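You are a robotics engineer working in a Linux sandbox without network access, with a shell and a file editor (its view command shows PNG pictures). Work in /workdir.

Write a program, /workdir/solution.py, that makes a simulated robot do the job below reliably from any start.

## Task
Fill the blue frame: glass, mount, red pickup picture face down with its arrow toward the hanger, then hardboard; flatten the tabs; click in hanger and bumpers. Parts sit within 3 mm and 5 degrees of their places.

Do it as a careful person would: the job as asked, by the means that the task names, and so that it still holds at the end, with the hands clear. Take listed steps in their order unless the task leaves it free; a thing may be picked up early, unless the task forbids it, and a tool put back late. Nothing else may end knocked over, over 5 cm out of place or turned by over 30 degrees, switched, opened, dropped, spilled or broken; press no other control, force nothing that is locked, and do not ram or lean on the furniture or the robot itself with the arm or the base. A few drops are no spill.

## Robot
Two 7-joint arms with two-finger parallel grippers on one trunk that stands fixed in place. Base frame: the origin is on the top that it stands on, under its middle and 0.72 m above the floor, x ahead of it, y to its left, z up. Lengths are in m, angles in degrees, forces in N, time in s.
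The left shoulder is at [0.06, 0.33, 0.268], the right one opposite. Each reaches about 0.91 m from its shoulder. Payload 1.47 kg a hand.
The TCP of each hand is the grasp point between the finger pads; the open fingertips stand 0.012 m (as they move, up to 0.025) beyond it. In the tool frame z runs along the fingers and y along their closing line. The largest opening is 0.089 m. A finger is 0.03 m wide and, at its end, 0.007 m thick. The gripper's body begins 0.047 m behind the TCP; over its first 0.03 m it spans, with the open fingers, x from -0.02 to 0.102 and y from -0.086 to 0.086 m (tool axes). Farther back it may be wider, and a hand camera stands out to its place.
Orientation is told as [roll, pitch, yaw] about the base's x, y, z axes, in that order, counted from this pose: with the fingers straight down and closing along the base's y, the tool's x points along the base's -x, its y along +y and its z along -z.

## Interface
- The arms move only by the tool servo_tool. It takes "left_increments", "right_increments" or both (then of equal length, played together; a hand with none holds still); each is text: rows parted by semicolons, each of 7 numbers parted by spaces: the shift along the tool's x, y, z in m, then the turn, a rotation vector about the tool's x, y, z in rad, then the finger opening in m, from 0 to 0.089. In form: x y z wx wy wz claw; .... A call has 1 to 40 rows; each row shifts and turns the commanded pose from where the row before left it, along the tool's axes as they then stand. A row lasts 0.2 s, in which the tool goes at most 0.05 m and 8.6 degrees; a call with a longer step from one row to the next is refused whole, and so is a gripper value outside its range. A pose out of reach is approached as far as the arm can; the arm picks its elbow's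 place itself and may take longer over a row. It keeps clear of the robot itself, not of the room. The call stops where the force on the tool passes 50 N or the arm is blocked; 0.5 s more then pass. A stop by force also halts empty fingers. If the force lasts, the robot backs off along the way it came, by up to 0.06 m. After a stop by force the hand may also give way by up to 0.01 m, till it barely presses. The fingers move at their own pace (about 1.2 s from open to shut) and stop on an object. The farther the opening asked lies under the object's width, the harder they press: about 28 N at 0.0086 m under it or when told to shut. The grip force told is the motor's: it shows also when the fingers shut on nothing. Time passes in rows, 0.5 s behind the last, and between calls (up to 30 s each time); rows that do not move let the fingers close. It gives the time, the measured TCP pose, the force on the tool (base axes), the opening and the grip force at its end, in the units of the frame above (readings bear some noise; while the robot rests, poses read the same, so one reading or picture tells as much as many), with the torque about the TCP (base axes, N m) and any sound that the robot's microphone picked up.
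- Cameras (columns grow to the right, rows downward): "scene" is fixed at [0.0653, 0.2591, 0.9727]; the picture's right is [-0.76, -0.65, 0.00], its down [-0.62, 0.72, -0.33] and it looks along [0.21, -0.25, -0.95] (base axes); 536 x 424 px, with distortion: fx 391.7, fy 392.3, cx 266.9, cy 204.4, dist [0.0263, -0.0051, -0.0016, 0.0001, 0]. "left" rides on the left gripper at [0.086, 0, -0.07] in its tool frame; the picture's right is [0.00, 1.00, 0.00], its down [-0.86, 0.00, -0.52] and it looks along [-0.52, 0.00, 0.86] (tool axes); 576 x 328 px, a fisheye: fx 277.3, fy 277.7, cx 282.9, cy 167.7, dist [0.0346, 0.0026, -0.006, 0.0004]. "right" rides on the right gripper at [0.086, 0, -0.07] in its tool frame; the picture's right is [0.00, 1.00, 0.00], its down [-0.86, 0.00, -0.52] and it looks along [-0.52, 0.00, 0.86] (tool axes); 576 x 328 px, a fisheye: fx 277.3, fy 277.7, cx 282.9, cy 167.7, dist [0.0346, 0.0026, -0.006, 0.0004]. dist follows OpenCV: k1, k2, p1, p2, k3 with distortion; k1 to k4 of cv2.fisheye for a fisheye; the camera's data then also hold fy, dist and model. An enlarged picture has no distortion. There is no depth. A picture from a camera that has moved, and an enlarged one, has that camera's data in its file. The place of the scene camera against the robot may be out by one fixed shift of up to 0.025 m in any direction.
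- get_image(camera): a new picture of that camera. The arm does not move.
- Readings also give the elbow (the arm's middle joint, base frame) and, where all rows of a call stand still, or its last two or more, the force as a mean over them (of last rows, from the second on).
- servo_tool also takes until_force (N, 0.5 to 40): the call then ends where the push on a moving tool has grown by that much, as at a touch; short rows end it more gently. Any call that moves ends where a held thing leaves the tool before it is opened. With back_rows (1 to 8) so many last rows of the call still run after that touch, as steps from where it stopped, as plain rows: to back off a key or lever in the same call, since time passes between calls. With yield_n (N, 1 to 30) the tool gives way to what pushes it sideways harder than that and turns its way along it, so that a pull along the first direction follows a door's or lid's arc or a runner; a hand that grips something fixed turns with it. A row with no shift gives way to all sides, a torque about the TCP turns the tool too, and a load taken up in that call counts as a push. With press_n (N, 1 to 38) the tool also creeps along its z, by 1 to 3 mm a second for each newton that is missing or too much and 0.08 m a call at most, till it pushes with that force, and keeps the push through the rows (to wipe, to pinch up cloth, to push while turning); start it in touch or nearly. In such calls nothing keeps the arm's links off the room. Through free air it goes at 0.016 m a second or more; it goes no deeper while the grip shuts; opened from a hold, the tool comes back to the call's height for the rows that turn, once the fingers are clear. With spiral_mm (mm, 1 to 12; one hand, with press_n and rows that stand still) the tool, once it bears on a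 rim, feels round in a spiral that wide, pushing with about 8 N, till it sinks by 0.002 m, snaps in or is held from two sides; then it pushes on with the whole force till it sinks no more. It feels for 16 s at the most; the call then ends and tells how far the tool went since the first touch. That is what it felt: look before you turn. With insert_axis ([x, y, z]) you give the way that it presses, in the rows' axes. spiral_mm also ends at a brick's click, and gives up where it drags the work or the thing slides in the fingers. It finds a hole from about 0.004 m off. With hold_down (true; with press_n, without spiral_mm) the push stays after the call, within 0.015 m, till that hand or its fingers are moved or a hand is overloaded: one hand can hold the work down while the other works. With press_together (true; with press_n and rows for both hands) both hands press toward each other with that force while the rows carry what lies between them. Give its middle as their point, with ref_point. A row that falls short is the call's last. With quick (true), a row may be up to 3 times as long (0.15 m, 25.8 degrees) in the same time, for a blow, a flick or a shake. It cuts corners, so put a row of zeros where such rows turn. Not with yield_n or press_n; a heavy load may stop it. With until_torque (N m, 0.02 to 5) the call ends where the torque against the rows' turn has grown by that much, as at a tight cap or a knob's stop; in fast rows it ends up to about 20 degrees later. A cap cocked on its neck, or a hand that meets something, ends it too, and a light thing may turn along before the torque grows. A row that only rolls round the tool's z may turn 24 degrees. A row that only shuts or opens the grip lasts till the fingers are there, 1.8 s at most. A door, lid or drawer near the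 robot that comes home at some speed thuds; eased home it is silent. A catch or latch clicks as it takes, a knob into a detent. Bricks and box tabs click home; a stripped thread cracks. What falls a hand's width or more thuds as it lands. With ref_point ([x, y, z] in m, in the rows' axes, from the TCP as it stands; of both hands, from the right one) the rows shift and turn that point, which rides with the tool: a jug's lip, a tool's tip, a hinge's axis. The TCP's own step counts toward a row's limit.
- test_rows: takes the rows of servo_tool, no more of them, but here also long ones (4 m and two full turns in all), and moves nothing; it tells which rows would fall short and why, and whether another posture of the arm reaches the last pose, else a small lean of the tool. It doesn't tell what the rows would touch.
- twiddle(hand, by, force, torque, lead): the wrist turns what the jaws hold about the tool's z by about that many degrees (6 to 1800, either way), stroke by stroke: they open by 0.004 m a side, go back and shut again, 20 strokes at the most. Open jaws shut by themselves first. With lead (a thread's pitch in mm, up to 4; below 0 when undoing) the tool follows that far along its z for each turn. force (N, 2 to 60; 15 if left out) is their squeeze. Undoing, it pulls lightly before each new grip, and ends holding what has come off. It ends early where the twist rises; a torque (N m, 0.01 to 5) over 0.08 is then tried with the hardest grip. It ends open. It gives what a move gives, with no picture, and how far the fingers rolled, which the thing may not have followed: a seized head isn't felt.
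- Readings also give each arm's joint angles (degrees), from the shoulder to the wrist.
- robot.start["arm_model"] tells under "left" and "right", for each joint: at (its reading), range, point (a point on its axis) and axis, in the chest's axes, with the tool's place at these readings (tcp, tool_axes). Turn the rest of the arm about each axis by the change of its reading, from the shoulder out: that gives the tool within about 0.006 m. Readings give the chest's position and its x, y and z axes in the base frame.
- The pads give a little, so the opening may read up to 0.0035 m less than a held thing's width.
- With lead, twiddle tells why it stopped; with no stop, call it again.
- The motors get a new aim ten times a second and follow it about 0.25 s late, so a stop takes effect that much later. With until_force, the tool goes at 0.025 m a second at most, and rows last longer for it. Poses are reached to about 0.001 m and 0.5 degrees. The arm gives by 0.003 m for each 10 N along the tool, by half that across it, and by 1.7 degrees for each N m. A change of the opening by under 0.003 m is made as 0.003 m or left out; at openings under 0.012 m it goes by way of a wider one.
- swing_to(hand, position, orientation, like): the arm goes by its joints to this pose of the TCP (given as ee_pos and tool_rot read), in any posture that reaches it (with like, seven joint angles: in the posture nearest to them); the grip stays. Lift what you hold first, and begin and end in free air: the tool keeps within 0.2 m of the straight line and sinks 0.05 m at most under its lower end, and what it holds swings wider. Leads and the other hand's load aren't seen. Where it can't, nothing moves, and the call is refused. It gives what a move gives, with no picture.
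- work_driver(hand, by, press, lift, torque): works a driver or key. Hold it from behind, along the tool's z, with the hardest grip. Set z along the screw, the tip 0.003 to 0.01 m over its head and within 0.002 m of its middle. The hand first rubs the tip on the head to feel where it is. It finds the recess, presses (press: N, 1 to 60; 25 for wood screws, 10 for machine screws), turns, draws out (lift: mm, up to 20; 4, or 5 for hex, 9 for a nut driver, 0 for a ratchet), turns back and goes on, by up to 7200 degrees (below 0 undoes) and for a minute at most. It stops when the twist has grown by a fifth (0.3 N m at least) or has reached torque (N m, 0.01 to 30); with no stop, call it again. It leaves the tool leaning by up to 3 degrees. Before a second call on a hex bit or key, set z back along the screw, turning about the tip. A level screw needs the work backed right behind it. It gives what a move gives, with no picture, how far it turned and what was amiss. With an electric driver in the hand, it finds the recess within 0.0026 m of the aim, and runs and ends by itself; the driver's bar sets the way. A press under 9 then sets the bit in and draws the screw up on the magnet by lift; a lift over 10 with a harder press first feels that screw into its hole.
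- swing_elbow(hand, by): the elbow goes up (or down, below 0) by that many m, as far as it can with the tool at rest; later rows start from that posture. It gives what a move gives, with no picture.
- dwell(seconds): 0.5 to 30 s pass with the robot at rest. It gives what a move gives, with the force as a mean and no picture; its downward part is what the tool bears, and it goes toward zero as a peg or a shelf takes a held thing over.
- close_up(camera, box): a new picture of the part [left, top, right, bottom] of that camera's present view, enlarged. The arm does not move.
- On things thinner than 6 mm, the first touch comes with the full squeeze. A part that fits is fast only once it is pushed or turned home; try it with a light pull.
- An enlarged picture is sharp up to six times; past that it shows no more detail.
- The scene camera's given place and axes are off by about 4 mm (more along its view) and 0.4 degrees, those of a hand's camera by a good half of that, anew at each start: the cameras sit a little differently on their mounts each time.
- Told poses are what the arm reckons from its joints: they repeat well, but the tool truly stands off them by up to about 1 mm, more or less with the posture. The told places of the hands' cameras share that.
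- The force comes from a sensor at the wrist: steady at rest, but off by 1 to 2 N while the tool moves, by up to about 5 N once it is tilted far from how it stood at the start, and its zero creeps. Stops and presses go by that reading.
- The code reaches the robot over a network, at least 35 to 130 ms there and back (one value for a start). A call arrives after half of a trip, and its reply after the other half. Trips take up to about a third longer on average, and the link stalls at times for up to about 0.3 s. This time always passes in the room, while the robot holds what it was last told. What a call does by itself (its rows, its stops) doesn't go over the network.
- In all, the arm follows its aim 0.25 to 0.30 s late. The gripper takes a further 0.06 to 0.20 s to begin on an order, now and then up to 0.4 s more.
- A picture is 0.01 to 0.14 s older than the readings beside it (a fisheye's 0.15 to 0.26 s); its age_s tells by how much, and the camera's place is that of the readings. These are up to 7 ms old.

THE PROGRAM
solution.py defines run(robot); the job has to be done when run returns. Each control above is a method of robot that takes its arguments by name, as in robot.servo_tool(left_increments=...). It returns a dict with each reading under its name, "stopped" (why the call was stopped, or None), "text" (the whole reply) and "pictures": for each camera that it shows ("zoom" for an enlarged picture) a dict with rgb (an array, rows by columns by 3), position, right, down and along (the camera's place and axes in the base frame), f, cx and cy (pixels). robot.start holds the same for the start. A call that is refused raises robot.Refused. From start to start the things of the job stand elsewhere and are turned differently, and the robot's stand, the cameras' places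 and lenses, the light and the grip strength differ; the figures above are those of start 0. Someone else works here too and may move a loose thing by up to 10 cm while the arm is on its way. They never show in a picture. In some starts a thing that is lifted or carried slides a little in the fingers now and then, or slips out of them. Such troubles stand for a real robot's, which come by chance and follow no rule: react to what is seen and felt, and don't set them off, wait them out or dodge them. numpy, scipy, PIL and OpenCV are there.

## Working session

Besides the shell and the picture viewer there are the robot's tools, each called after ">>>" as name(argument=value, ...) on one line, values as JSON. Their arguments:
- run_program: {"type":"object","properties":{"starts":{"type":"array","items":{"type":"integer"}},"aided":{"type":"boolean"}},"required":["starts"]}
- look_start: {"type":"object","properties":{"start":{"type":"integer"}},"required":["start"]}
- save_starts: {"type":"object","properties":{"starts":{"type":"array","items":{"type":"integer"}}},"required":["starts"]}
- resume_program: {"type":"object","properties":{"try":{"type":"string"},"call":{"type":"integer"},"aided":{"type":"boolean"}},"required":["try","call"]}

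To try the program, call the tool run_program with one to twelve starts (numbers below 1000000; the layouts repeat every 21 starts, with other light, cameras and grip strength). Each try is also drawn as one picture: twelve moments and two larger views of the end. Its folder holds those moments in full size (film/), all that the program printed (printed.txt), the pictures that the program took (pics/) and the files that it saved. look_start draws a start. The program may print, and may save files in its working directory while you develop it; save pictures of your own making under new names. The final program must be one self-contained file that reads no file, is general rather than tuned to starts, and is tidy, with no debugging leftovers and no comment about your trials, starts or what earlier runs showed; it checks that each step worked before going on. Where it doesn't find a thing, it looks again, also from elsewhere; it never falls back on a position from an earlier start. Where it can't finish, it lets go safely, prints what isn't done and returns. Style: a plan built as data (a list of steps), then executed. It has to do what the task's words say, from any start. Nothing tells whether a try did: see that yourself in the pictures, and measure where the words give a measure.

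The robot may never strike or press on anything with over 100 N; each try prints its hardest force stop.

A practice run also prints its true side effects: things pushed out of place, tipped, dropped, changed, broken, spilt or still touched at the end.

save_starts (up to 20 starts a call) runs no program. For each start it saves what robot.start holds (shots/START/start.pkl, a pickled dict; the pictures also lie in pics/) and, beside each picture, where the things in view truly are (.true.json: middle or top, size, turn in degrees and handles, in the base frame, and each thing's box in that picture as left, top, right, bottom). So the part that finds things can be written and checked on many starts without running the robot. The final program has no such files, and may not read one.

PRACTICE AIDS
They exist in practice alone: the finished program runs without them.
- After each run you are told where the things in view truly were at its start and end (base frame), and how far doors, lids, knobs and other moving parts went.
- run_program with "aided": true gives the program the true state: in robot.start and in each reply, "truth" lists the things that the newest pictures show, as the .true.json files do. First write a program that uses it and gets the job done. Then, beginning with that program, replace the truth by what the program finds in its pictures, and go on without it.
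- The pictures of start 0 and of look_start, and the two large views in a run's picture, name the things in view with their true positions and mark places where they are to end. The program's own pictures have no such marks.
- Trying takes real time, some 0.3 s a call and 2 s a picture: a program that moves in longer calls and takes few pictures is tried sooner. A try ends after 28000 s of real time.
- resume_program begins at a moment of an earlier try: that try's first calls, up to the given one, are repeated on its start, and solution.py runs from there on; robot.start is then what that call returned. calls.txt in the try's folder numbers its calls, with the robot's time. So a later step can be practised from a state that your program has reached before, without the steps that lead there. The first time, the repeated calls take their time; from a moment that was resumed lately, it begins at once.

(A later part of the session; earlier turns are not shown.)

```bash
cd /workdir && cat w/see.py
```

```text
# --------------------------------------------------------------------------- shapes and their edges
class Shape:
    """Upright convex prisms, each (outline, low, high), with points along their edges."""

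    def __init__(self, spacing, *prisms):
        self.solids, rows = [], []
        for outline, low, high in prisms:
            following = np.roll(outline, -1, axis=0)
            sides = [unit([b[1] - a[1], a[0] - b[0], 0]) for a, b in zip(outline, following)]
            self.solids.append((np.array([*sides, Z, -Z]), np.r_[np.sum(np.array(sides)[:, :2] * outline, 1), high, -low]))
            for k, (a, b) in enumerate(zip(outline, following)):
                for start, end, neighbour, sharp in (((*a, high), (*b, high), Z, True), ((*a, low), (*b, low), -Z, True),
                                                     ((*a, low), (*a, high), sides[k - 1], len(outline) == 4)):
                    run = np.subtract(end, start)
                    count = math.ceil(np.linalg.norm(run) / spacing)
                    rows += [[*(start + run * (i + 0.5) / count), *(run / count), *sides[k], *neighbour, sharp]
                             for i in range(count)]
        self.points, self.runs, self.face, self.neighbour, self.sharp = np.hsplit(np.array(rows), [3, 6, 9, 12])

    def hides(self, points, eye):
        hidden = np.zeros(len(points), bool)
        for normals, offsets in self.solids:
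            slope = (eye - points) @ normals.T + 1e-12
            cross = (offsets - 5e-5 - points @ normals.T) / slope
            hidden |= np.where(slope < 0, cross, 0).max(1) < np.where(slope > 0, cross, 1).min(1)
        return hidden

    def edges(self, at, view, blockers=()):
        """The edge points that show in a view, and the piece of edge that each stands for."""
        eye = apply(inverse(at), view.eye)
        one, two = (np.sum(normals * (eye - self.points), 1) > 0 for normals in (self.face, self.neighbour))
        shown = (one ^ two) | (one & two & (self.sharp[:, 0] > 0))
        shown[shown] = ~self.hides(self.points[shown], eye)
        points, runs = apply(at, self.points[shown]), self.runs[shown] @ at[:3, :3].T
        keep = view.inside(view.project(points), 4)
        for shape, place in blockers:
            keep &= ~shape.hides(apply(inverse(place), points), apply(inverse(place), view.eye))
        return points[keep], runs[keep]


def slab(length, width, low, high, middle=(0, 0)):
    return np.array([[-1, -1], [1, -1], [1, 1], [-1, 1]]) * [length / 2, width / 2] + middle, low, high


def rod(radius, low, high, x=0.0, sides=32):
    return np.array([heading(360 * k / sides)[:2] * radius + [x, 0] for k in range(sides)]), low, high


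def edge_profiles(view, pixels, along, reach):
    """How clearly an edge (0 to 1) runs along `along`, at half pixels up to `reach` across it."""
    across = along[:, ::-1] * [1, -1]
    grid = pixels[:, None] + across[:, None] * np.arange(-reach, reach + 0.1, 0.5)[:, None]
    colours = np.mean([view.sample(grid + along[:, None] * side) for side in (-2, -1, 0, 1, 2)], axis=0)
    change = np.linalg.norm(gaussian_filter1d(np.log(colours + 20), 1.6, axis=1, order=1), axis=2)
    return change / (maximum_filter1d(change, 9, axis=1) + 0.012)


def fit(shape, views, start, leeway, axes=None, blockers=()):
    """Moves a shape till its edges lie on edges in the views; gives its pose and the share that does.

    `leeway` holds the likely shifts (m) and turns (degrees) about the given axes."""
    axes = pose(start[:3, 3]) if axes is None else axes
    twists = np.diag(np.r_[leeway[:3], np.radians(leeway[3:])])[np.array(leeway) > 0]
    size, chance = len(twists), np.random.default_rng(0)

    def moved(amounts):
        return axes @ nudge(amounts @ twists) @ inverse(axes) @ start
    amounts, share = np.zeros(size), 0.0
    for spread in (1.0, 0.3, 0.08):
        at, seen = moved(amounts), []
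        for view in views:
            points, runs = shape.edges(at, view, blockers)
            if len(points) < 4:
                continue
            pixels = view.project(points)
            along = view.project(points + runs / 2) - view.project(points - runs / 2)
            length = np.linalg.norm(along, axis=1) + 1e-9
            along /= length[:, None]
            shifts = [view.project(apply(moved(amounts + 0.01 * one) @ inverse(at), points)) - pixels for one in np.eye(size)]
            seen.append((view, pixels, along, length / view.scale(at[:3, 3]), 100 * np.sum(shifts * (along[:, ::-1] * [1, -1]), 2)))
        if not seen:
            return start, 0.0
        slopes, weights = np.hstack([s[4] for s in seen]), np.hstack([s[3] for s in seen])
        reach = int(min(120, 6 + 2.5 * spread * np.linalg.norm(slopes, axis=0).max()))
        table = np.vstack([edge_profiles(*s[:3], reach) for s in seen])
        middle, scatter = np.zeros(size), np.eye(size) * spread
        for _ in range(12):
            blur = np.median(np.linalg.norm(scatter @ slopes, axis=0)) * 0.35
            soft = maximum_filter1d(table, 1 + 2 * int(blur), axis=1)
            tries = middle + chance.standard_normal((150 * size, size)) @ scatter
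            columns = np.clip(np.rint(2 * (tries @ slopes + reach)).astype(int), 0, table.shape[1] - 1)
            shares = soft[np.arange(len(table)), columns] @ weights / weights.sum()
            order = np.argsort(0.004 * np.sum((amounts + tries) ** 2, 1) - shares)[:15 * size]
            middle, share = tries[order].mean(0), shares[order[0]]
            scatter = np.linalg.cholesky(np.atleast_2d(np.cov(tries[order].T)) * 1.3 + 1e-8 * np.eye(size)).T
        amounts = amounts + middle
    return moved(amounts), share


def flattened(view, plane, half, pitch):
    """The view laid onto the x-y plane of a pose (rows along y), and which of it is in the picture."""
    x, y = np.meshgrid(*(np.arange(-round(h / pitch), round(h / pitch) + 1) * pitch for h in half))
    points = apply(plane, np.dstack([x, y, 0 * x]))
    pixels = view.project(points)
    ahead = apply(inverse(view.camera), points)
    return view.sample(pixels), view.inside(pixels) & (ahead[..., 2] > 0.3 * np.linalg.norm(ahead, axis=2)), points


def blueness(colours):
    return (colours[..., 2] - colours[..., 0]) / (colours[..., 2] + colours[..., 0] + 25)


# --------------------------------------------------------------------------- the frame
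# The frame's pose has its origin in the middle of its upper side and its y toward the hanger.
FRAME_HALF = np.array([0.113, 0.088])
RECESS_HALF = np.array([0.0915, 0.0665])
RECESS_DEPTH = 0.0095
FRAME_HEIGHT = 0.02
HOLES = np.array([[0.101, 0.076, 0], [-0.101, 0.076, 0], [-0.101, -0.076, 0], [0.101, -0.076, 0],
                  [0.016, 0.077, 0], [-0.016, 0.077, 0]])
HOLE_RADII = [0.00245] * 4 + [0.00205] * 2
FRAME = Shape(0.006, slab(*2 * FRAME_HALF - 0.001, -0.017, -0.0003), slab(*2 * RECESS_HALF + 0.001, 0, 0))
# A tab's pose has its origin on the hinge and its y toward the recess.
TABS = [pose([x, y, -0.001], turn(Z, yaw)) for x, y, yaw in (
    (0.05, 0.0665, 180), (-0.05, 0.0665, 180), (-0.0915, 0, -90), (-0.05, -0.0665, 0), (0.05, -0.0665, 0), (0.0915, 0, 90))]
BENCH = pose([0.27, 0, 0])


def spot_frame(views, around=BENCH, half=(0.35, 0.6)):
    """The frame's rough pose, either way round, from the ring of blue that it makes; or None."""
    votes, count = 0, 0
    for view in views:
        colours, seen, points = flattened(view, pose([*around[:2, 3], FRAME_HEIGHT]), half, 0.002)
        votes, count = votes + seen * (blueness(colours) > 0.19), count + seen
    blue = (votes / np.maximum(count, 1)).astype(np.float32)
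    grid = np.dstack(np.meshgrid(*[np.arange(-80, 81) * 0.002] * 2))
    best = (0.3, None)
    for yaw in range(0, 180, 2):
        outside = (np.abs(grid @ turn(Z, yaw)[:2, :2]) - FRAME_HALF).max(2)
        ring, beside = (outside < 0) & (outside > -0.026), (np.abs(outside + 0.013) < 0.035) & (np.abs(outside + 0.013) > 0.017)
        match = cv2.filter2D(blue, -1, ring / ring.sum() - beside / beside.sum(), borderType=cv2.BORDER_CONSTANT)
        if match.max() > best[0]:
            best = match.max(), pose(points.reshape(-1, 3)[match.argmax()], turn(Z, yaw))
    return best[1]


def disc(inner, outer):
    """A kernel that covers a ring with these radii in pixels."""
    steps = np.arange(-math.ceil(outer), math.ceil(outer) + 1)
    radius = np.hypot(*np.meshgrid(steps, steps))
    return ((radius >= inner) & (radius <= outer)).astype(np.uint8)


def averaged(image, kernel):
    return cv2.filter2D(image, -1, kernel / kernel.sum())


def find_hole(view, frame, number):
    """The pixel in the middle of one of the frame's holes, or None."""
    pitch = 0.00025
    colours, seen, points = flattened(view, frame @ pose(HOLES[number]), (0.009, 0.009), pitch)
    radius, shade = HOLE_RADII[number] / pitch, cv2.GaussianBlur(colours[..., 2], (0, 0), 2)
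    ring = disc(radius + 7, radius + 10)
    wood = cv2.erode((seen & (blueness(cv2.GaussianBlur(colours, (0, 0), 2)) > 0.12)) * shade, ring, borderValue=0)
    contrast = 1 - averaged(shade, disc(0, 0.7 * radius)) / (wood + 1e-3)
    if contrast.max() < 0.2:
        return None
    row, column = np.unravel_index(contrast.argmax(), contrast.shape)
    near = np.hypot(*(np.indices(shade.shape) - np.array([row, column])[:, None, None])) < radius + 7
    rim, dark = averaged(shade, ring)[row, column], shade[near].min()
    weight = np.clip(((rim - shade) / (rim - dark) - 0.3) / 0.4, 0, 1) * near
    if not 0.5 < weight.sum() / (math.pi * radius ** 2) < 1.7:
        return None
    return view.project(np.tensordot(weight, points, 2) / weight.sum())


def find_holes(view, frame):
    """The pixels of the open holes by their numbers."""
    found = {number: find_hole(view, frame, number) for number in range(len(HOLES))}
    return {number: pixel for number, pixel in found.items() if pixel is not None}


def fit_frame(view, guess, blockers=()):
    """The frame's pose near a guess, from its edges and open holes; or None."""
    frame, share = fit(FRAME, [view], guess, (0.006, 0.006, 0, 0, 0, 2), blockers=blockers)
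    if share < 0.42:
        return None
    holes = find_holes(view, frame)
    if len(holes) >= 3:
        seen = apply(inverse(frame), view.on_plane(list(holes.values()), frame[:3, 3], frame[:3, 2]))
        known = HOLES[list(holes)]
        yaw = np.angle(np.vdot((known - known.mean(0)) @ [1, 1j, 0], (seen - seen.mean(0)) @ [1, 1j, 0]), deg=True)
        change = placed(turn(Z, yaw), known.mean(0), seen.mean(0))
        if np.abs(apply(change, known) - seen).max() < 0.001:
            return frame @ change
    return frame


def tab_contrast(view, tab):
    """How much the place where a flat tab ends differs from the hardboard on both sides of it."""
    shade = np.log(flattened(view, tab @ pose([0, 0.008, 0]), (0.012, 0.002), 0.0005)[0] + 20).mean(0)
    return min(np.linalg.norm(shade[21:28].mean(0) - side.mean(0)) for side in (shade[:8], shade[-8:]))


def calibrate(sightings, frame):
    """From (view, holes) pairs: the frame's pose, the correction of the camera's mount and whether all fits."""
    doubt = np.r_[[0.02, 0.02, 0.0005, 0.01, 0.01, 0.2], [0.003] * 3, [0.005] * 3, np.tile([0.0004] * 3 + [0.0007] * 3, len(sightings))]
    frame = at_height(frame, FRAME_HEIGHT)

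    def misfit(x):
        at, errors = frame @ nudge(x[:6]), []
        for (view, holes), sag in zip(sightings, x[12:].reshape(-1, 6)):
            pixels = view.project(apply(at, HOLES[list(holes)]), view.told @ nudge(x[6:12] + sag))
            errors.append((pixels - list(holes.values())) / view.scale(frame[:3, 3]))
        return np.vstack(errors).ravel()
    best = least_squares(lambda x: np.r_[misfit(x) / 0.0001, x / doubt], 0 * doubt, x_scale=doubt).x
    return frame @ nudge(best[:6]), nudge(best[6:12]), np.abs(best / doubt)[6:].max() < 4 and np.abs(misfit(best)).max() < 0.001


# --------------------------------------------------------------------------- the sheets
# A sheet's pose has its origin in the middle of its upper edge, its x along that edge and its z up.
SHEET_LENGTH, SHEET_WIDTH = 0.18, 0.13
RACK_TOP = 0.134
THICKNESS = {"glass": 0.002, "mount": 0.0016, "picture": 0.0012, "hardboard": 0.003}
ARROW = np.array([[0, 45], [17, 15], [5.5, 15], [5.5, -28], [-5.5, -28], [-5.5, 15], [-17, 15]]) / 1000
SHEET = Shape(0.005, slab(SHEET_LENGTH, 0.002, -SHEET_WIDTH, 0))


def spot_sheets(views):
    """Rough poses of the four upright sheets, from the upper edges on which the views agree; or None."""
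    fields, count = [], 0
    for view in views:
        colours, seen, points = flattened(view, shifted(BENCH, Z * RACK_TOP), (0.3, 0.55), 0.001)
        down, across = np.gradient(np.log(cv2.GaussianBlur(colours, (0, 0), 0.8) + 20), axis=(0, 1))
        field = cv2.GaussianBlur(np.dstack([np.sum(down ** 2 - across ** 2, 2), -2 * np.sum(down * across, 2)]), (0, 0), 1.5)
        field = field / (np.linalg.norm(field, axis=2, keepdims=True) + 0.001)
        fields.append(np.where(seen[..., None], field, np.nan)[::2, ::2].astype(np.float32))
        count = count + seen[::2, ::2]
    fields, points, grid = np.array(fields), points[::2, ::2], np.dstack(np.meshgrid(*[np.arange(-46, 47) * 0.002] * 2))
    best = (0.25, None)
    for yaw in range(0, 180, 2):
        agreed = np.where(count > 1, np.fmin.reduce(fields @ np.float32(heading(2 * yaw)[:2])), 0).clip(0)
        line = averaged(agreed, np.clip(1 - np.abs(grid @ heading(yaw + 90)[:2]) / 0.002, 0, 1)
                        * (np.abs(grid @ heading(yaw)[:2]) < SHEET_LENGTH / 2))
        found = []
        for _ in THICKNESS:
            found.append((line.max(), pose(points.reshape(-1, 3)[line.argmax()], turn(Z, yaw))))
            line[np.abs((points - found[-1][1][:3, 3]) @ heading(yaw + 90)) < 0.015] = 0
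            line[np.linalg.norm(points - found[0][1][:3, 3], axis=2) > 0.16] = 0
        if np.mean([score for score, _ in found]) > best[0]:
            best = np.mean([score for score, _ in found]), [at for _, at in found]
    return best[1]


def edge_colour(views, sheet):
    """The colour of a sheet's upper edge."""
    edge = apply(sheet, np.outer(np.linspace(-0.08, 0.08, 40), X))
    return np.median(np.vstack([view.sample(view.project(edge)[None])[0][view.inside(view.project(edge))] for view in views]), 0)


def arrow_match(view, sheet):
    """How well the face of a sheet shows an arrow toward its upper edge, and toward its lower edge."""
    pitch = 0.001
    colours = flattened(view, sheet @ pose([0, 0, -SHEET_WIDTH / 2], basis(Z, Y)), (0.036, 0.054), pitch)[0]
    shade = np.log(colours.sum(2) + 20)
    shade -= np.median(shade, axis=1, keepdims=True)
    arrow = cv2.fillPoly(np.zeros((97, 61), np.float32), [np.rint(ARROW / pitch + [30, 48]).astype(np.int32)], -1.0)
    return [cv2.matchTemplate(shade, way, cv2.TM_CCOEFF_NORMED).max() for way in (arrow, arrow[::-1].copy())]


# --------------------------------------------------------------------------- hanger and bumpers
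# Their poses have the origin where they bear on the frame, z away from the pegs and x along the hanger.
PART_TOP, PEG = 0.009, 0.006
PARTS = {"bumper": Shape(0.0012, rod(0.0069, 0, 0.0085), rod(0.0023, -PEG, 0, sides=12)),
         "hanger": Shape(0.0015, slab(0.044, 0.012, 0.006, PART_TOP), slab(0.012, 0.012, 0, 0.006, (0.016, 0)),
                         slab(0.012, 0.012, 0, 0.006, (-0.016, 0)), rod(0.0018, -PEG, 0, 0.016, 12), rod(0.0018, -PEG, 0, -0.016, 12))}
LEAST_EVIDENCE = {"bumper": 0.017, "hanger": 0.06}
# How a part may rest: its roll (on its pegs, tipped onto its rim, on its side, on its back), the height of its
# origin and the yaws that look different.
TIPPED = 52
RESTS = {"bumper": [(0, PEG, [0]), (TIPPED, 0.0055, range(0, 360, 45)), (90, 0.007, range(0, 360, 45)), (180, PART_TOP, [0])],
         "hanger": [(0, PEG, range(0, 180, 20)), (90, 0.006, range(0, 360, 20)), (180, PART_TOP, range(0, 180, 20))]}


def part_colour(kind, colours):
    """A measure in which white plastic or brass stands out from the bench."""
    red, green, blue = np.moveaxis(colours + 8, -1, 0)
    if kind == "bumper":
        return np.log(np.minimum(red, blue) + 20) - 0.7 * np.abs(np.log(red / blue))
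    return np.log(np.minimum(red, 1.35 * green) / blue).clip(0.55)


def spot_parts(kind, views, around=BENCH, half=(0.25, 0.55)):
    """Places on a level top where such a part may lie, with their scores, the likeliest first."""
    maps, size = [], 6 if kind == "bumper" else 16
    for view in views:
        colours, seen, points = flattened(view, pose(around[:3, 3] + Z * 0.009), np.add(half, size / 1000), 0.001)
        measure = cv2.GaussianBlur(part_colour(kind, colours), (0, 0), 1.0)
        raised = cv2.morphologyEx(measure, cv2.MORPH_TOPHAT, disc(0, 13))
        blob = cv2.GaussianBlur(raised, (0, 0), 0.6 * size) - averaged(raised, disc(2 * size, 2 * size + 4))
        maps.append(np.where(cv2.erode(seen.astype(np.uint8), disc(0, size), borderValue=0) > 0, blob, np.inf))
    maps = np.sort(maps, axis=0)
    count = np.isfinite(maps).sum(0)
    score = np.where(count >= min(2, len(views)), np.take_along_axis(maps, (count // 3)[None], 0)[0], 0)
    peaks = (score == cv2.dilate(score, disc(0, 2 * size))) & (score > 0.01)
    order = np.argsort(-score[peaks])
    return list(zip(points[peaks][order] - Z * 0.009, score[peaks][order]))


def evidence(shape, views, at, blockers=()):
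    """The length of the shape's edges (m a view) that the views bear out, less that which they belie."""
    total = 0.0
    for view in views:
        points, runs = shape.edges(at, view, blockers)
        if len(points):
            along = view.project(points + runs / 2) - view.project(points - runs / 2)
            length = np.linalg.norm(along, axis=1) + 1e-9
            clarity = edge_profiles(view, view.project(points), along / length[:, None], 8)[:, 13:20].max(1)
            total += (clarity - 0.35) @ length / view.scale(at[:3, 3])
    return total / len(views)


def rest_axes(part, roll):
    """Axes in a part's middle whose z points away from what the part rests on."""
    return part @ pose([0, 0, 0.004], turn(X, -roll))


def find_part(kind, views, near):
    """The roll and pose of the part that rests near a place, or None."""
    spots = spot_parts(kind, views, pose(near), (0.035, 0.035))
    if not spots:
        return None
    spot = min(spots, key=lambda spot: np.linalg.norm(spot[0][:2] - near[:2]) / spot[1] ** 2)[0]
    shape, found = PARTS[kind], []

    def best_fit(roll, starts, leeway):
        fits = [fit(shape, views, start, leeway, rest_axes(start, roll))[0] for start in starts]
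        return max(fits, key=lambda at: evidence(shape, views, at))
    for roll, height, yaws in RESTS[kind]:
        starts = [at_height(placed(turn(Z, yaw) @ turn(X, roll), [0, 0, 0.004], spot), near[2] + height + 0.002) for yaw in yaws]
        at = best_fit(roll, starts, (0.01 if kind == "hanger" else 0.005, 0.005, 0.003, 0, 0, yaws[-1] / len(yaws) / 2))
        if kind == "hanger":
            at = best_fit(roll, [at @ pose(X * slide) for slide in np.linspace(-0.024, 0.024, 7)], (0.004, 0.002, 0.002, 0, 0, 3))
        singly = [evidence(shape, [view], fit(shape, [view], at, (0.0006, 0.0006, 0, 0, 0, 0))[0]) for view in views]
        afloat = max(0, abs(at[2, 3] - near[2] - height) - 0.003)
        found.append((np.mean(singly) - afloat, roll, at))
    support, roll, at = max(found, key=lambda f: f[0])
    log('FOUND', kind, roll, at[:3, 3] * 1000, round(azimuth(at[:3, 0])), {r: round(1000 * max(f[0] for f in found if f[1] == r)) for r, _, _ in RESTS[kind]})  #DEV
    return (roll, at) if support > LEAST_EVIDENCE[kind] else None
```

```bash
cd /workdir && cat w/arm.py
```

```text
# --------------------------------------------------------------------------- bulk
OPEN = 0.088
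CLUTTER = 0.04
STIFFNESS, SIDE_STIFFNESS = 3600, 2000
ROBOT_BODY = [(pose([0.0, 0.0, 0.05]), np.array([0.05, 0.05, 0.05])),
              (pose([-0.02, 0.0, 0.1]), np.array([0.095, 0.026, 0.011])),
              (pose([0.0, 0.0, 0.5]), np.array([0.03, 0.03, 0.5]))]
# High postures, fingers down, through which an arm swings where the straight way is barred.
HUBS = [np.array([swing, shoulder, 0, elbow, 0, 180.0 - shoulder - elbow, roll]) for swing in (0, 35, 70, 100)
        for shoulder, elbow in ((-20, 120), (-15, 85), (15, 95)) for roll in (-110, 0, 110)]
COVERS = {"bumper": np.array([[0, 0, 0.003, 0.009]]),
          "hanger": np.array([[x, 0, 0.002, 0.009] for x in (-0.016, 0, 0.016)]),
          **dict.fromkeys(THICKNESS, np.array([[x, 0, z, 0.004] for x in np.linspace(-0.09, 0.09, 9)
                                               for z in np.linspace(-0.13, 0, 7)]))}


def fingertip(opening):
    """How far the fingertips stand beyond the TCP."""
    return 0.0115 + 0.055 * (math.sqrt(1 - (opening / 0.11 - 0.148) ** 2) - 0.75)


def fingers(opening):
    """The fingers as a shape in the tool's frame."""
    return Shape(0.01, *(slab(0.03, 0.012, -0.05, fingertip(opening), (0, side * (opening / 2 + 0.006))) for side in (1, -1)))


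def mirrored(balls):
    return np.vstack([balls, np.array(balls) * [1, -1, 1, 1]])


def finger_balls(opening):
    """Balls (x, y, z, radius) in the tool's frame that cover the fingers."""
    tip, side = fingertip(opening), opening / 2
    return mirrored([(x, side + 0.0035, tip - 0.0035, 0.0035) for x in (-0.0115, -0.004, 0.004, 0.0115)] +
                    [(x, side + 0.007, tip - back, 0.008) for x in (-0.007, 0.007) for back in (0.014, 0.027, 0.04)] +
                    [(0, side + 0.018, tip - 0.058, 0.019)])


def hand_balls(opening):
    """Balls that cover the gripper's body and its camera."""
    return np.vstack([mirrored([(0, 0.035 + 0.35 * opening, -0.061, 0.02), (0, 0.025, -0.1, 0.038), (0, 0.043, -0.16, 0.013),
                                (-0.044, 0.01, -0.09, 0.017), (-0.044, 0.01, -0.11, 0.017)]),
                      [(0, 0, -0.145, 0.045), (0.091, 0, -0.077, 0.021), (0.058, 0, -0.103, 0.015)]])


def moved_balls(a, balls):
    return np.c_[apply(a, balls[:, :3]), balls[:, 3]]


def ball_row(start, end, radius, count):
    return np.c_[np.linspace(start, end, count), np.full(count, radius)]


def ball_gap(some, others):
    return (cdist(some[:, :3], others[:, :3]) - some[:, 3:] - others[:, 3]).min()


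def box_gap(balls, boxes):
    """The least gap between the balls and the boxes (pose, half size)."""
    gaps = [np.linalg.norm(np.maximum(np.abs((balls[:, :3] - at[:3, 3]) @ at[:3, :3]) - half, 0), axis=1) - balls[:, 3]
            for at, half in boxes]
    return np.min(gaps) if gaps else 1.0


def lowest_beside(balls):
    """How low the balls come to the left and right of the bench's working part."""
    return np.min((balls[:, 2] - balls[:, 3])[np.abs(balls[:, 1]) + balls[:, 3] > 0.58], initial=1.0)


# --------------------------------------------------------------------------- arms
class Arm:
    """One arm with its hand and camera."""

    def __init__(self, cell, side):
        self.cell, self.robot, self.side = cell, cell.robot, side
        start = self.robot.start
        self.chain = Chain(start["arm_model"][side], pose(start["chest position"], np.array(start["chest axes"]).T))
        self.shoulder = self.chain.points[0]
        self.sign = np.sign(self.shoulder[1])
        self.rest = pose([0.43, 1.15 * self.shoulder[1], 0.33], downward(180))
        self.aim = self.tool
        self.opening = min(OPEN, self.width)
        self.correction = np.eye(4)
        self.holds, self.held = None, None
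        self.trail = collections.deque(maxlen=8)

    # ---- readings
    def reading(self, name):
        return np.array(self.cell.readings[f"{self.side}_{name}"], float)

    @property
    def tool(self):
        angles = Rotation.from_euler("xyz", self.reading("tool_rot"), degrees=True)
        return pose(self.reading("ee_pos"), angles.as_matrix() @ TOOL_DOWN)

    @property
    def joints(self):
        return self.reading("joint angles")

    @property
    def width(self):
        return float(self.reading("grip_width"))

    @property
    def force(self):
        return self.reading("contact_force")

    @property
    def load(self):
        """Balls in the tool's frame that cover what the hand holds."""
        return moved_balls(self.held, COVERS[self.holds]) if self.holds else np.zeros((0, 4))

    @property
    def other(self):
        return self.cell.right if self is self.cell.left else self.cell.left

    # ---- planning
    def bulk(self, joints, opening):
        """Balls that cover the upper arm, the arm from the elbow to the hand, and the fingers."""
        tool, points, axes = self.chain.forward(joints)
        along = unit(axes[4] * (axes[4] @ (points[4] - points[3])))
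        upper = np.vstack([ball_row(points[0], points[2], 0.07, 5), [[*points[0], 0.095]]])
        lower = np.vstack([[[*points[3], 0.09], [*points[4], 0.07]],
                           ball_row(points[4] - 0.32 * along, points[4] - 0.07 * along, 0.065, 5),
                           ball_row(apply(tool, [0, 0, -0.25]), apply(tool, [0, 0, -0.19]), 0.052, 2),
                           moved_balls(tool, hand_balls(opening))])
        return upper, lower, moved_balls(tool, finger_balls(opening))

    def clear_of(self, opening, spare=(), load=True, other=None, margin=0.004, floor=-1.0, low=CLUTTER):
        """A test of postures: is the arm off the bench, the robot and all things but the spared ones?"""
        boxes = [box for name, box in self.cell.things.items() if name not in spare]
        partner = np.vstack(self.other.bulk(*(other or (self.other.joints, self.other.opening)))[:2])
        load = self.load if load else self.load[:0]
        beside = min(0.4, lowest_beside(np.vstack(self.bulk(self.joints, opening)[:2])) - 0.02)

        def clear(joints):
            upper, lower, tips = self.bulk(joints, opening)
            tips = np.vstack([tips, moved_balls(self.chain.forward(joints)[0], load)])
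            links, outer = np.vstack([upper, lower]), np.vstack([lower, tips])
            return ((lower[:, 2] - lower[:, 3]).min() > low and (tips[:, 2] - tips[:, 3]).min() > floor
                    and lowest_beside(links) > beside and box_gap(links, boxes) > 0.004 + margin and box_gap(tips, boxes) > margin
                    and box_gap(np.vstack([upper, outer]), ROBOT_BODY) > 0.006 and ball_gap(outer, self.cell.bases) > 0.006
                    and ball_gap(outer[2:], upper[-1:]) > -0.025 and ball_gap(np.vstack([upper, outer]), partner) > margin)
        return clear

    def can_follow(self, joints, path, clear):
        postures = self.chain.follow(joints, path)
        return postures is not None and all(map(clear, postures))

    def posture_for(self, path, clear):
        """A posture at the path's first pose from which the servo can follow it in the clear, or None."""
        for joints in self.chain.postures(path[0]):
            if clear(joints) and self.can_follow(joints, path[1:], clear):
                return joints
        return None

    def ways_up(self, start, joints):
        """Poses over a start, with their postures, that the servo reaches in the clear."""
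        near = self.clear_of(self.opening, margin=0.0)
        outward, homeward = (heading(azimuth(v)) for v in (start[:3, 3] - self.shoulder, self.rest[:3, 3] - start[:3, 3]))
        yield start, joints
        for lift in (0.04, 0.1, 0.18, 0.28):
            for way in (Z, unit(Z - start[:3, 2] + 0.8 * outward), unit(Z + 0.7 * homeward), unit(Z - 0.5 * outward)):
                postures = self.chain.follow(joints, [shifted(start, way * lift)])
                if postures and all(map(near, postures[1:] if near(joints) else postures[-1:])):
                    yield shifted(start, way * lift), postures[-1]
                    break

    def route(self, target, joints):
        """Poses with their postures: one to rise to, and those to swing through till over the target; or None."""
        far = self.clear_of(self.opening, margin=0.012, floor=CLUTTER)

        def free(first, last):
            line = np.linspace(first[1], last[1], 3 + int(np.abs(last[1] - first[1]).max() / 4))
            return all(map(far, line[::-4])) and all(map(far, line))
        outs = [out for out in self.ways_up(self.aim, self.joints) if far(out[1])]
        overs = [over for over in self.ways_up(target, joints) if far(over[1]) and self.chain.room(over[1]) > 10]
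        for out, over in sorted(itertools.product(outs, overs), key=lambda pair: pair[0][0][2, 3] + pair[1][0][2, 3]):
            if free(out, over):
                return [out, over]
        hubs = [(self.chain.forward(hub)[0], hub) for hub in (*self.trail, *HUBS) if far(hub)]
        ways = [[out] for out in outs if overs]
        for way in ways:
            over = next((over for over in overs if len(way) > 1 and free(way[-1], over)), None)
            if over:
                return way + [over]
            reached = [free(way[-1], hub) for hub in hubs]
            ways += [way + [hub] for hub in itertools.compress(hubs, reached)]
            hubs = [hub for hub, taken in zip(hubs, reached) if not taken]
        return None

    # ---- moving
    def rows(self, path):
        text, here = [], self.aim
        for there in path:
            step = inverse(here) @ there
            text.append(" ".join(f"{v:.6f}" for v in (*step[:3, 3], *rotvec(step[:3, :3]), self.opening)))
            here = there
        return {f"{self.side}_increments": "; ".join(text)}

    def steps(self, targets, step, degrees=7.5):
        path = [self.aim]
        for target in targets:
            path += between(path[-1], target, step, degrees)
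        return path[1:]

    def play(self, path, **options):
        """Runs a row to each pose; gives why the servo stopped, or None."""
        for first in range(0, len(path), 40):
            rows = path[first:first + 40]
            stopped = self.cell.note(self.robot.servo_tool(**self.rows(rows), **options))
            self.aim = self.tool if stopped else rows[-1]
            if stopped:
                return stopped
        return None

    def move(self, *targets, step=0.035):
        """Moves through free air."""
        stopped = self.play(self.steps(targets, step))
        distance, angle = gap(self.tool, self.aim)
        if stopped or distance > 0.005 or angle > 2.5:
            self.aim = self.tool
            raise Trouble(f"the {self.side} hand did not get through: {stopped or 'it fell short'}")

    def settle(self, target, local):
        """Moves to a pose, and on sideways till the readings put a point of the tool where that pose has it."""
        self.move(target, step=0.015)
        for allowed in (0.0004, 0.0005, 0.0006, 0.0007, 0.0008):
            error = (apply(target, local) - apply(self.tool, local)) * [1, 1, 0]
            if np.linalg.norm(error) < allowed:
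                break
            self.move(shifted(self.aim, 0.6 * error))

    def feel(self, *targets, force=3.0, step=0.002):
        """Moves slowly till something is touched; tells whether it was."""
        stopped = self.play(self.steps(targets, step), until_force=force)
        if stopped and "as much as was asked" not in stopped:
            raise Trouble(f"the {self.side} hand was stopped: {stopped}")
        return bool(stopped)

    def press(self, force, drag=0 * Z, **options):
        """From a touch, keeps pushing straight down with a force while the tool sinks or is dragged sideways."""
        path = [shifted(self.aim, drag * share) for share in np.linspace(0, 1, 7)]
        self.play(path, press_n=force, insert_axis=(-self.aim[2, :3]).tolist(), **options)

    def hold_down(self, force):
        """From a touch, presses down for good, and gives way sideways so as not to push the work along."""
        self.press(force, hold_down=True)
        for _ in range(3):
            if np.hypot(*self.force[:2]) > 3:
                self.press(force, self.force * [1, 1, 0] / SIDE_STIFFNESS, hold_down=True)

    def shove(self, target):
        """Pushes sideways till the tool, which gives under the load, has come to a pose."""
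        self.play(self.steps([target], 0.003))
        for _ in range(2):
            lag = (target - self.tool)[:3, 3] * [1, 1, 0]
            if np.linalg.norm(lag) > 0.0025:
                self.play(self.steps([shifted(self.aim, lag)], 0.003))

    def bear_down(self, force):
        """From a touch, pushes straight down till the hand bears that force."""
        start = self.aim
        for _ in range(7):
            missing = min(force - self.force[2], 46 - np.linalg.norm(self.force))
            if missing < 2 or start[2, 3] - self.aim[2, 3] > 0.025:
                break
            if self.play(self.steps([shifted(self.aim, -Z * missing / STIFFNESS)], 0.002)):
                raise Trouble(f"the {self.side} hand pushed too hard")

    def back_off(self, by):
        """Leaves a contact, in which the commanded pose may lie deeper than the tool."""
        self.play(self.steps([shifted(self.aim, by)], 0.012))
        if gap(self.tool, self.aim)[0] > 0.0015:
            self.aim = self.tool

    def grip(self, opening):
        if opening != self.opening:
            self.opening = opening
            self.play([self.aim])

    def reaches(self, *targets):
        return "fall short" not in self.robot.test_rows(**self.rows(self.steps(targets, 0.02)[:40]))["text"]

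    def swing(self, target, joints):
        angles = Rotation.from_matrix(target[:3, :3] @ TOOL_DOWN.T).as_euler("xyz", degrees=True)
        self.trail.append(self.joints)
        try:
            stopped = self.cell.note(self.robot.swing_to(hand=self.side, position=target[:3, 3].tolist(),
                                                         orientation=angles.tolist(), like=joints.tolist()))
        except self.robot.Refused:
            return False
        self.aim = self.tool if stopped else target
        if stopped:
            raise Trouble(f"the {self.side} arm was stopped: {stopped}")
        return True

    def travel(self, target, joints):
        """Goes to a pose in a given posture by a free way; tells whether there was one."""
        route = self.route(target, joints)
        if route is None:
            return False
        if route[0][0] is not self.aim:
            self.move(route[0][0])
        if not all(self.swing(*stop) for stop in route[1:]):
            return False
        if route[-1][0] is not target:
            if not self.reaches(target):
                return False
            self.move(target)
        return True

    def approach(self, options, plan, clear):
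        """Goes to the start of the path that `plan` makes of the first workable option; gives that option."""
        for option in options:
            path = plan(option)
            joints = self.posture_for(path, clear)
            if joints is not None and self.travel(path[0], joints) and (len(path) == 1 or self.reaches(*path[1:])):
                return option
        raise NoWay(f"the {self.side} hand finds no free way")

    def park(self):
        if gap(self.aim, self.rest)[0] > 0.01:
            self.approach((0, 0.05, 0.1), lambda lift: [shifted(self.rest, Z * lift)], self.clear_of(self.opening))

    # ---- looking
    def wide(self):
        time.sleep(0.25)
        return View(self.robot.get_image(camera=self.side)["pictures"][self.side], self.correction)

    def zoom(self, point, radius):
        """An enlarged picture of a ball around a point."""
        lens = self.cell.lenses[self.side]
        camera = self.tool @ CAMERA_MOUNT @ self.correction
        middle = lens.project(point, camera)
        half = np.clip(lens.lens[0, 0] * math.atan2(radius, np.linalg.norm(point - camera[:3, 3])), 28, 160)
        middle = np.clip(middle, half, np.array(lens.rgb.shape[1::-1]) - half)
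        box = [int(round(v)) for v in (*(middle - half), *(middle + half))]
        time.sleep(0.25)
        return View(self.robot.close_up(camera=self.side, box=box)["pictures"]["zoom"], self.correction)

    def look(self, point, radius, distance, angles, aside=0.0):
        """Pictures a place from the first of the (yaw, pitch) that the arm can take."""
        sight = apply(CAMERA_MOUNT, np.array([aside, -0.14, 0.99]) * distance)
        screens = np.vstack([self.cell.bases, *self.other.bulk(self.other.joints, self.other.opening)[:2]])

        def open_sight(at):
            line = ball_row(point, apply(at, CAMERA_MOUNT[:3, 3]), 0.008, 20)[2:]
            return ball_gap(line, screens) > 0 and box_gap(line, ROBOT_BODY) > 0
        self.approach(filter(open_sight, (placed(downward(*angle), sight, point) for angle in angles)), lambda at: [at],
                      self.clear_of(self.opening, margin=0.012, floor=CLUTTER))
        return self.zoom(point, radius).leave_out(np.vstack([moved_balls(self.tool, finger_balls(self.opening)), screens]))


class Cell:
    """The robot and what is known of the things around it."""

    def __init__(self, robot):
        self.robot, self.readings = robot, robot.start
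        self.things = {}
        self.clicks = 0
        self.left, self.right = self.arms = Arm(self, "left"), Arm(self, "right")
        self.bases = np.vstack([ball_row(arm.shoulder * [1, 1, 0], arm.shoulder, 0.062, 10) for arm in self.arms])
        self.lenses = {side: View(robot.start["pictures"][side]) for side in ("left", "right")}

    def note(self, reply):
        self.readings = reply
        self.clicks += any(sound in str(reply.get("heard", "")) for sound in ("snap", "click"))
        return reply["stopped"]

    def nearest_first(self, point):
        return sorted(self.arms, key=lambda arm: np.linalg.norm(point - arm.shoulder))

    def with_either_arm(self, point, action):
        """Does something at a place with the nearer arm, or with the other where that finds no way."""
        near, far = self.nearest_first(point)
        for arm in (near, far):
            with contextlib.suppress(NoWay):
                arm.other.park()
                return action(arm)
        far.park()
        return action(near)
```

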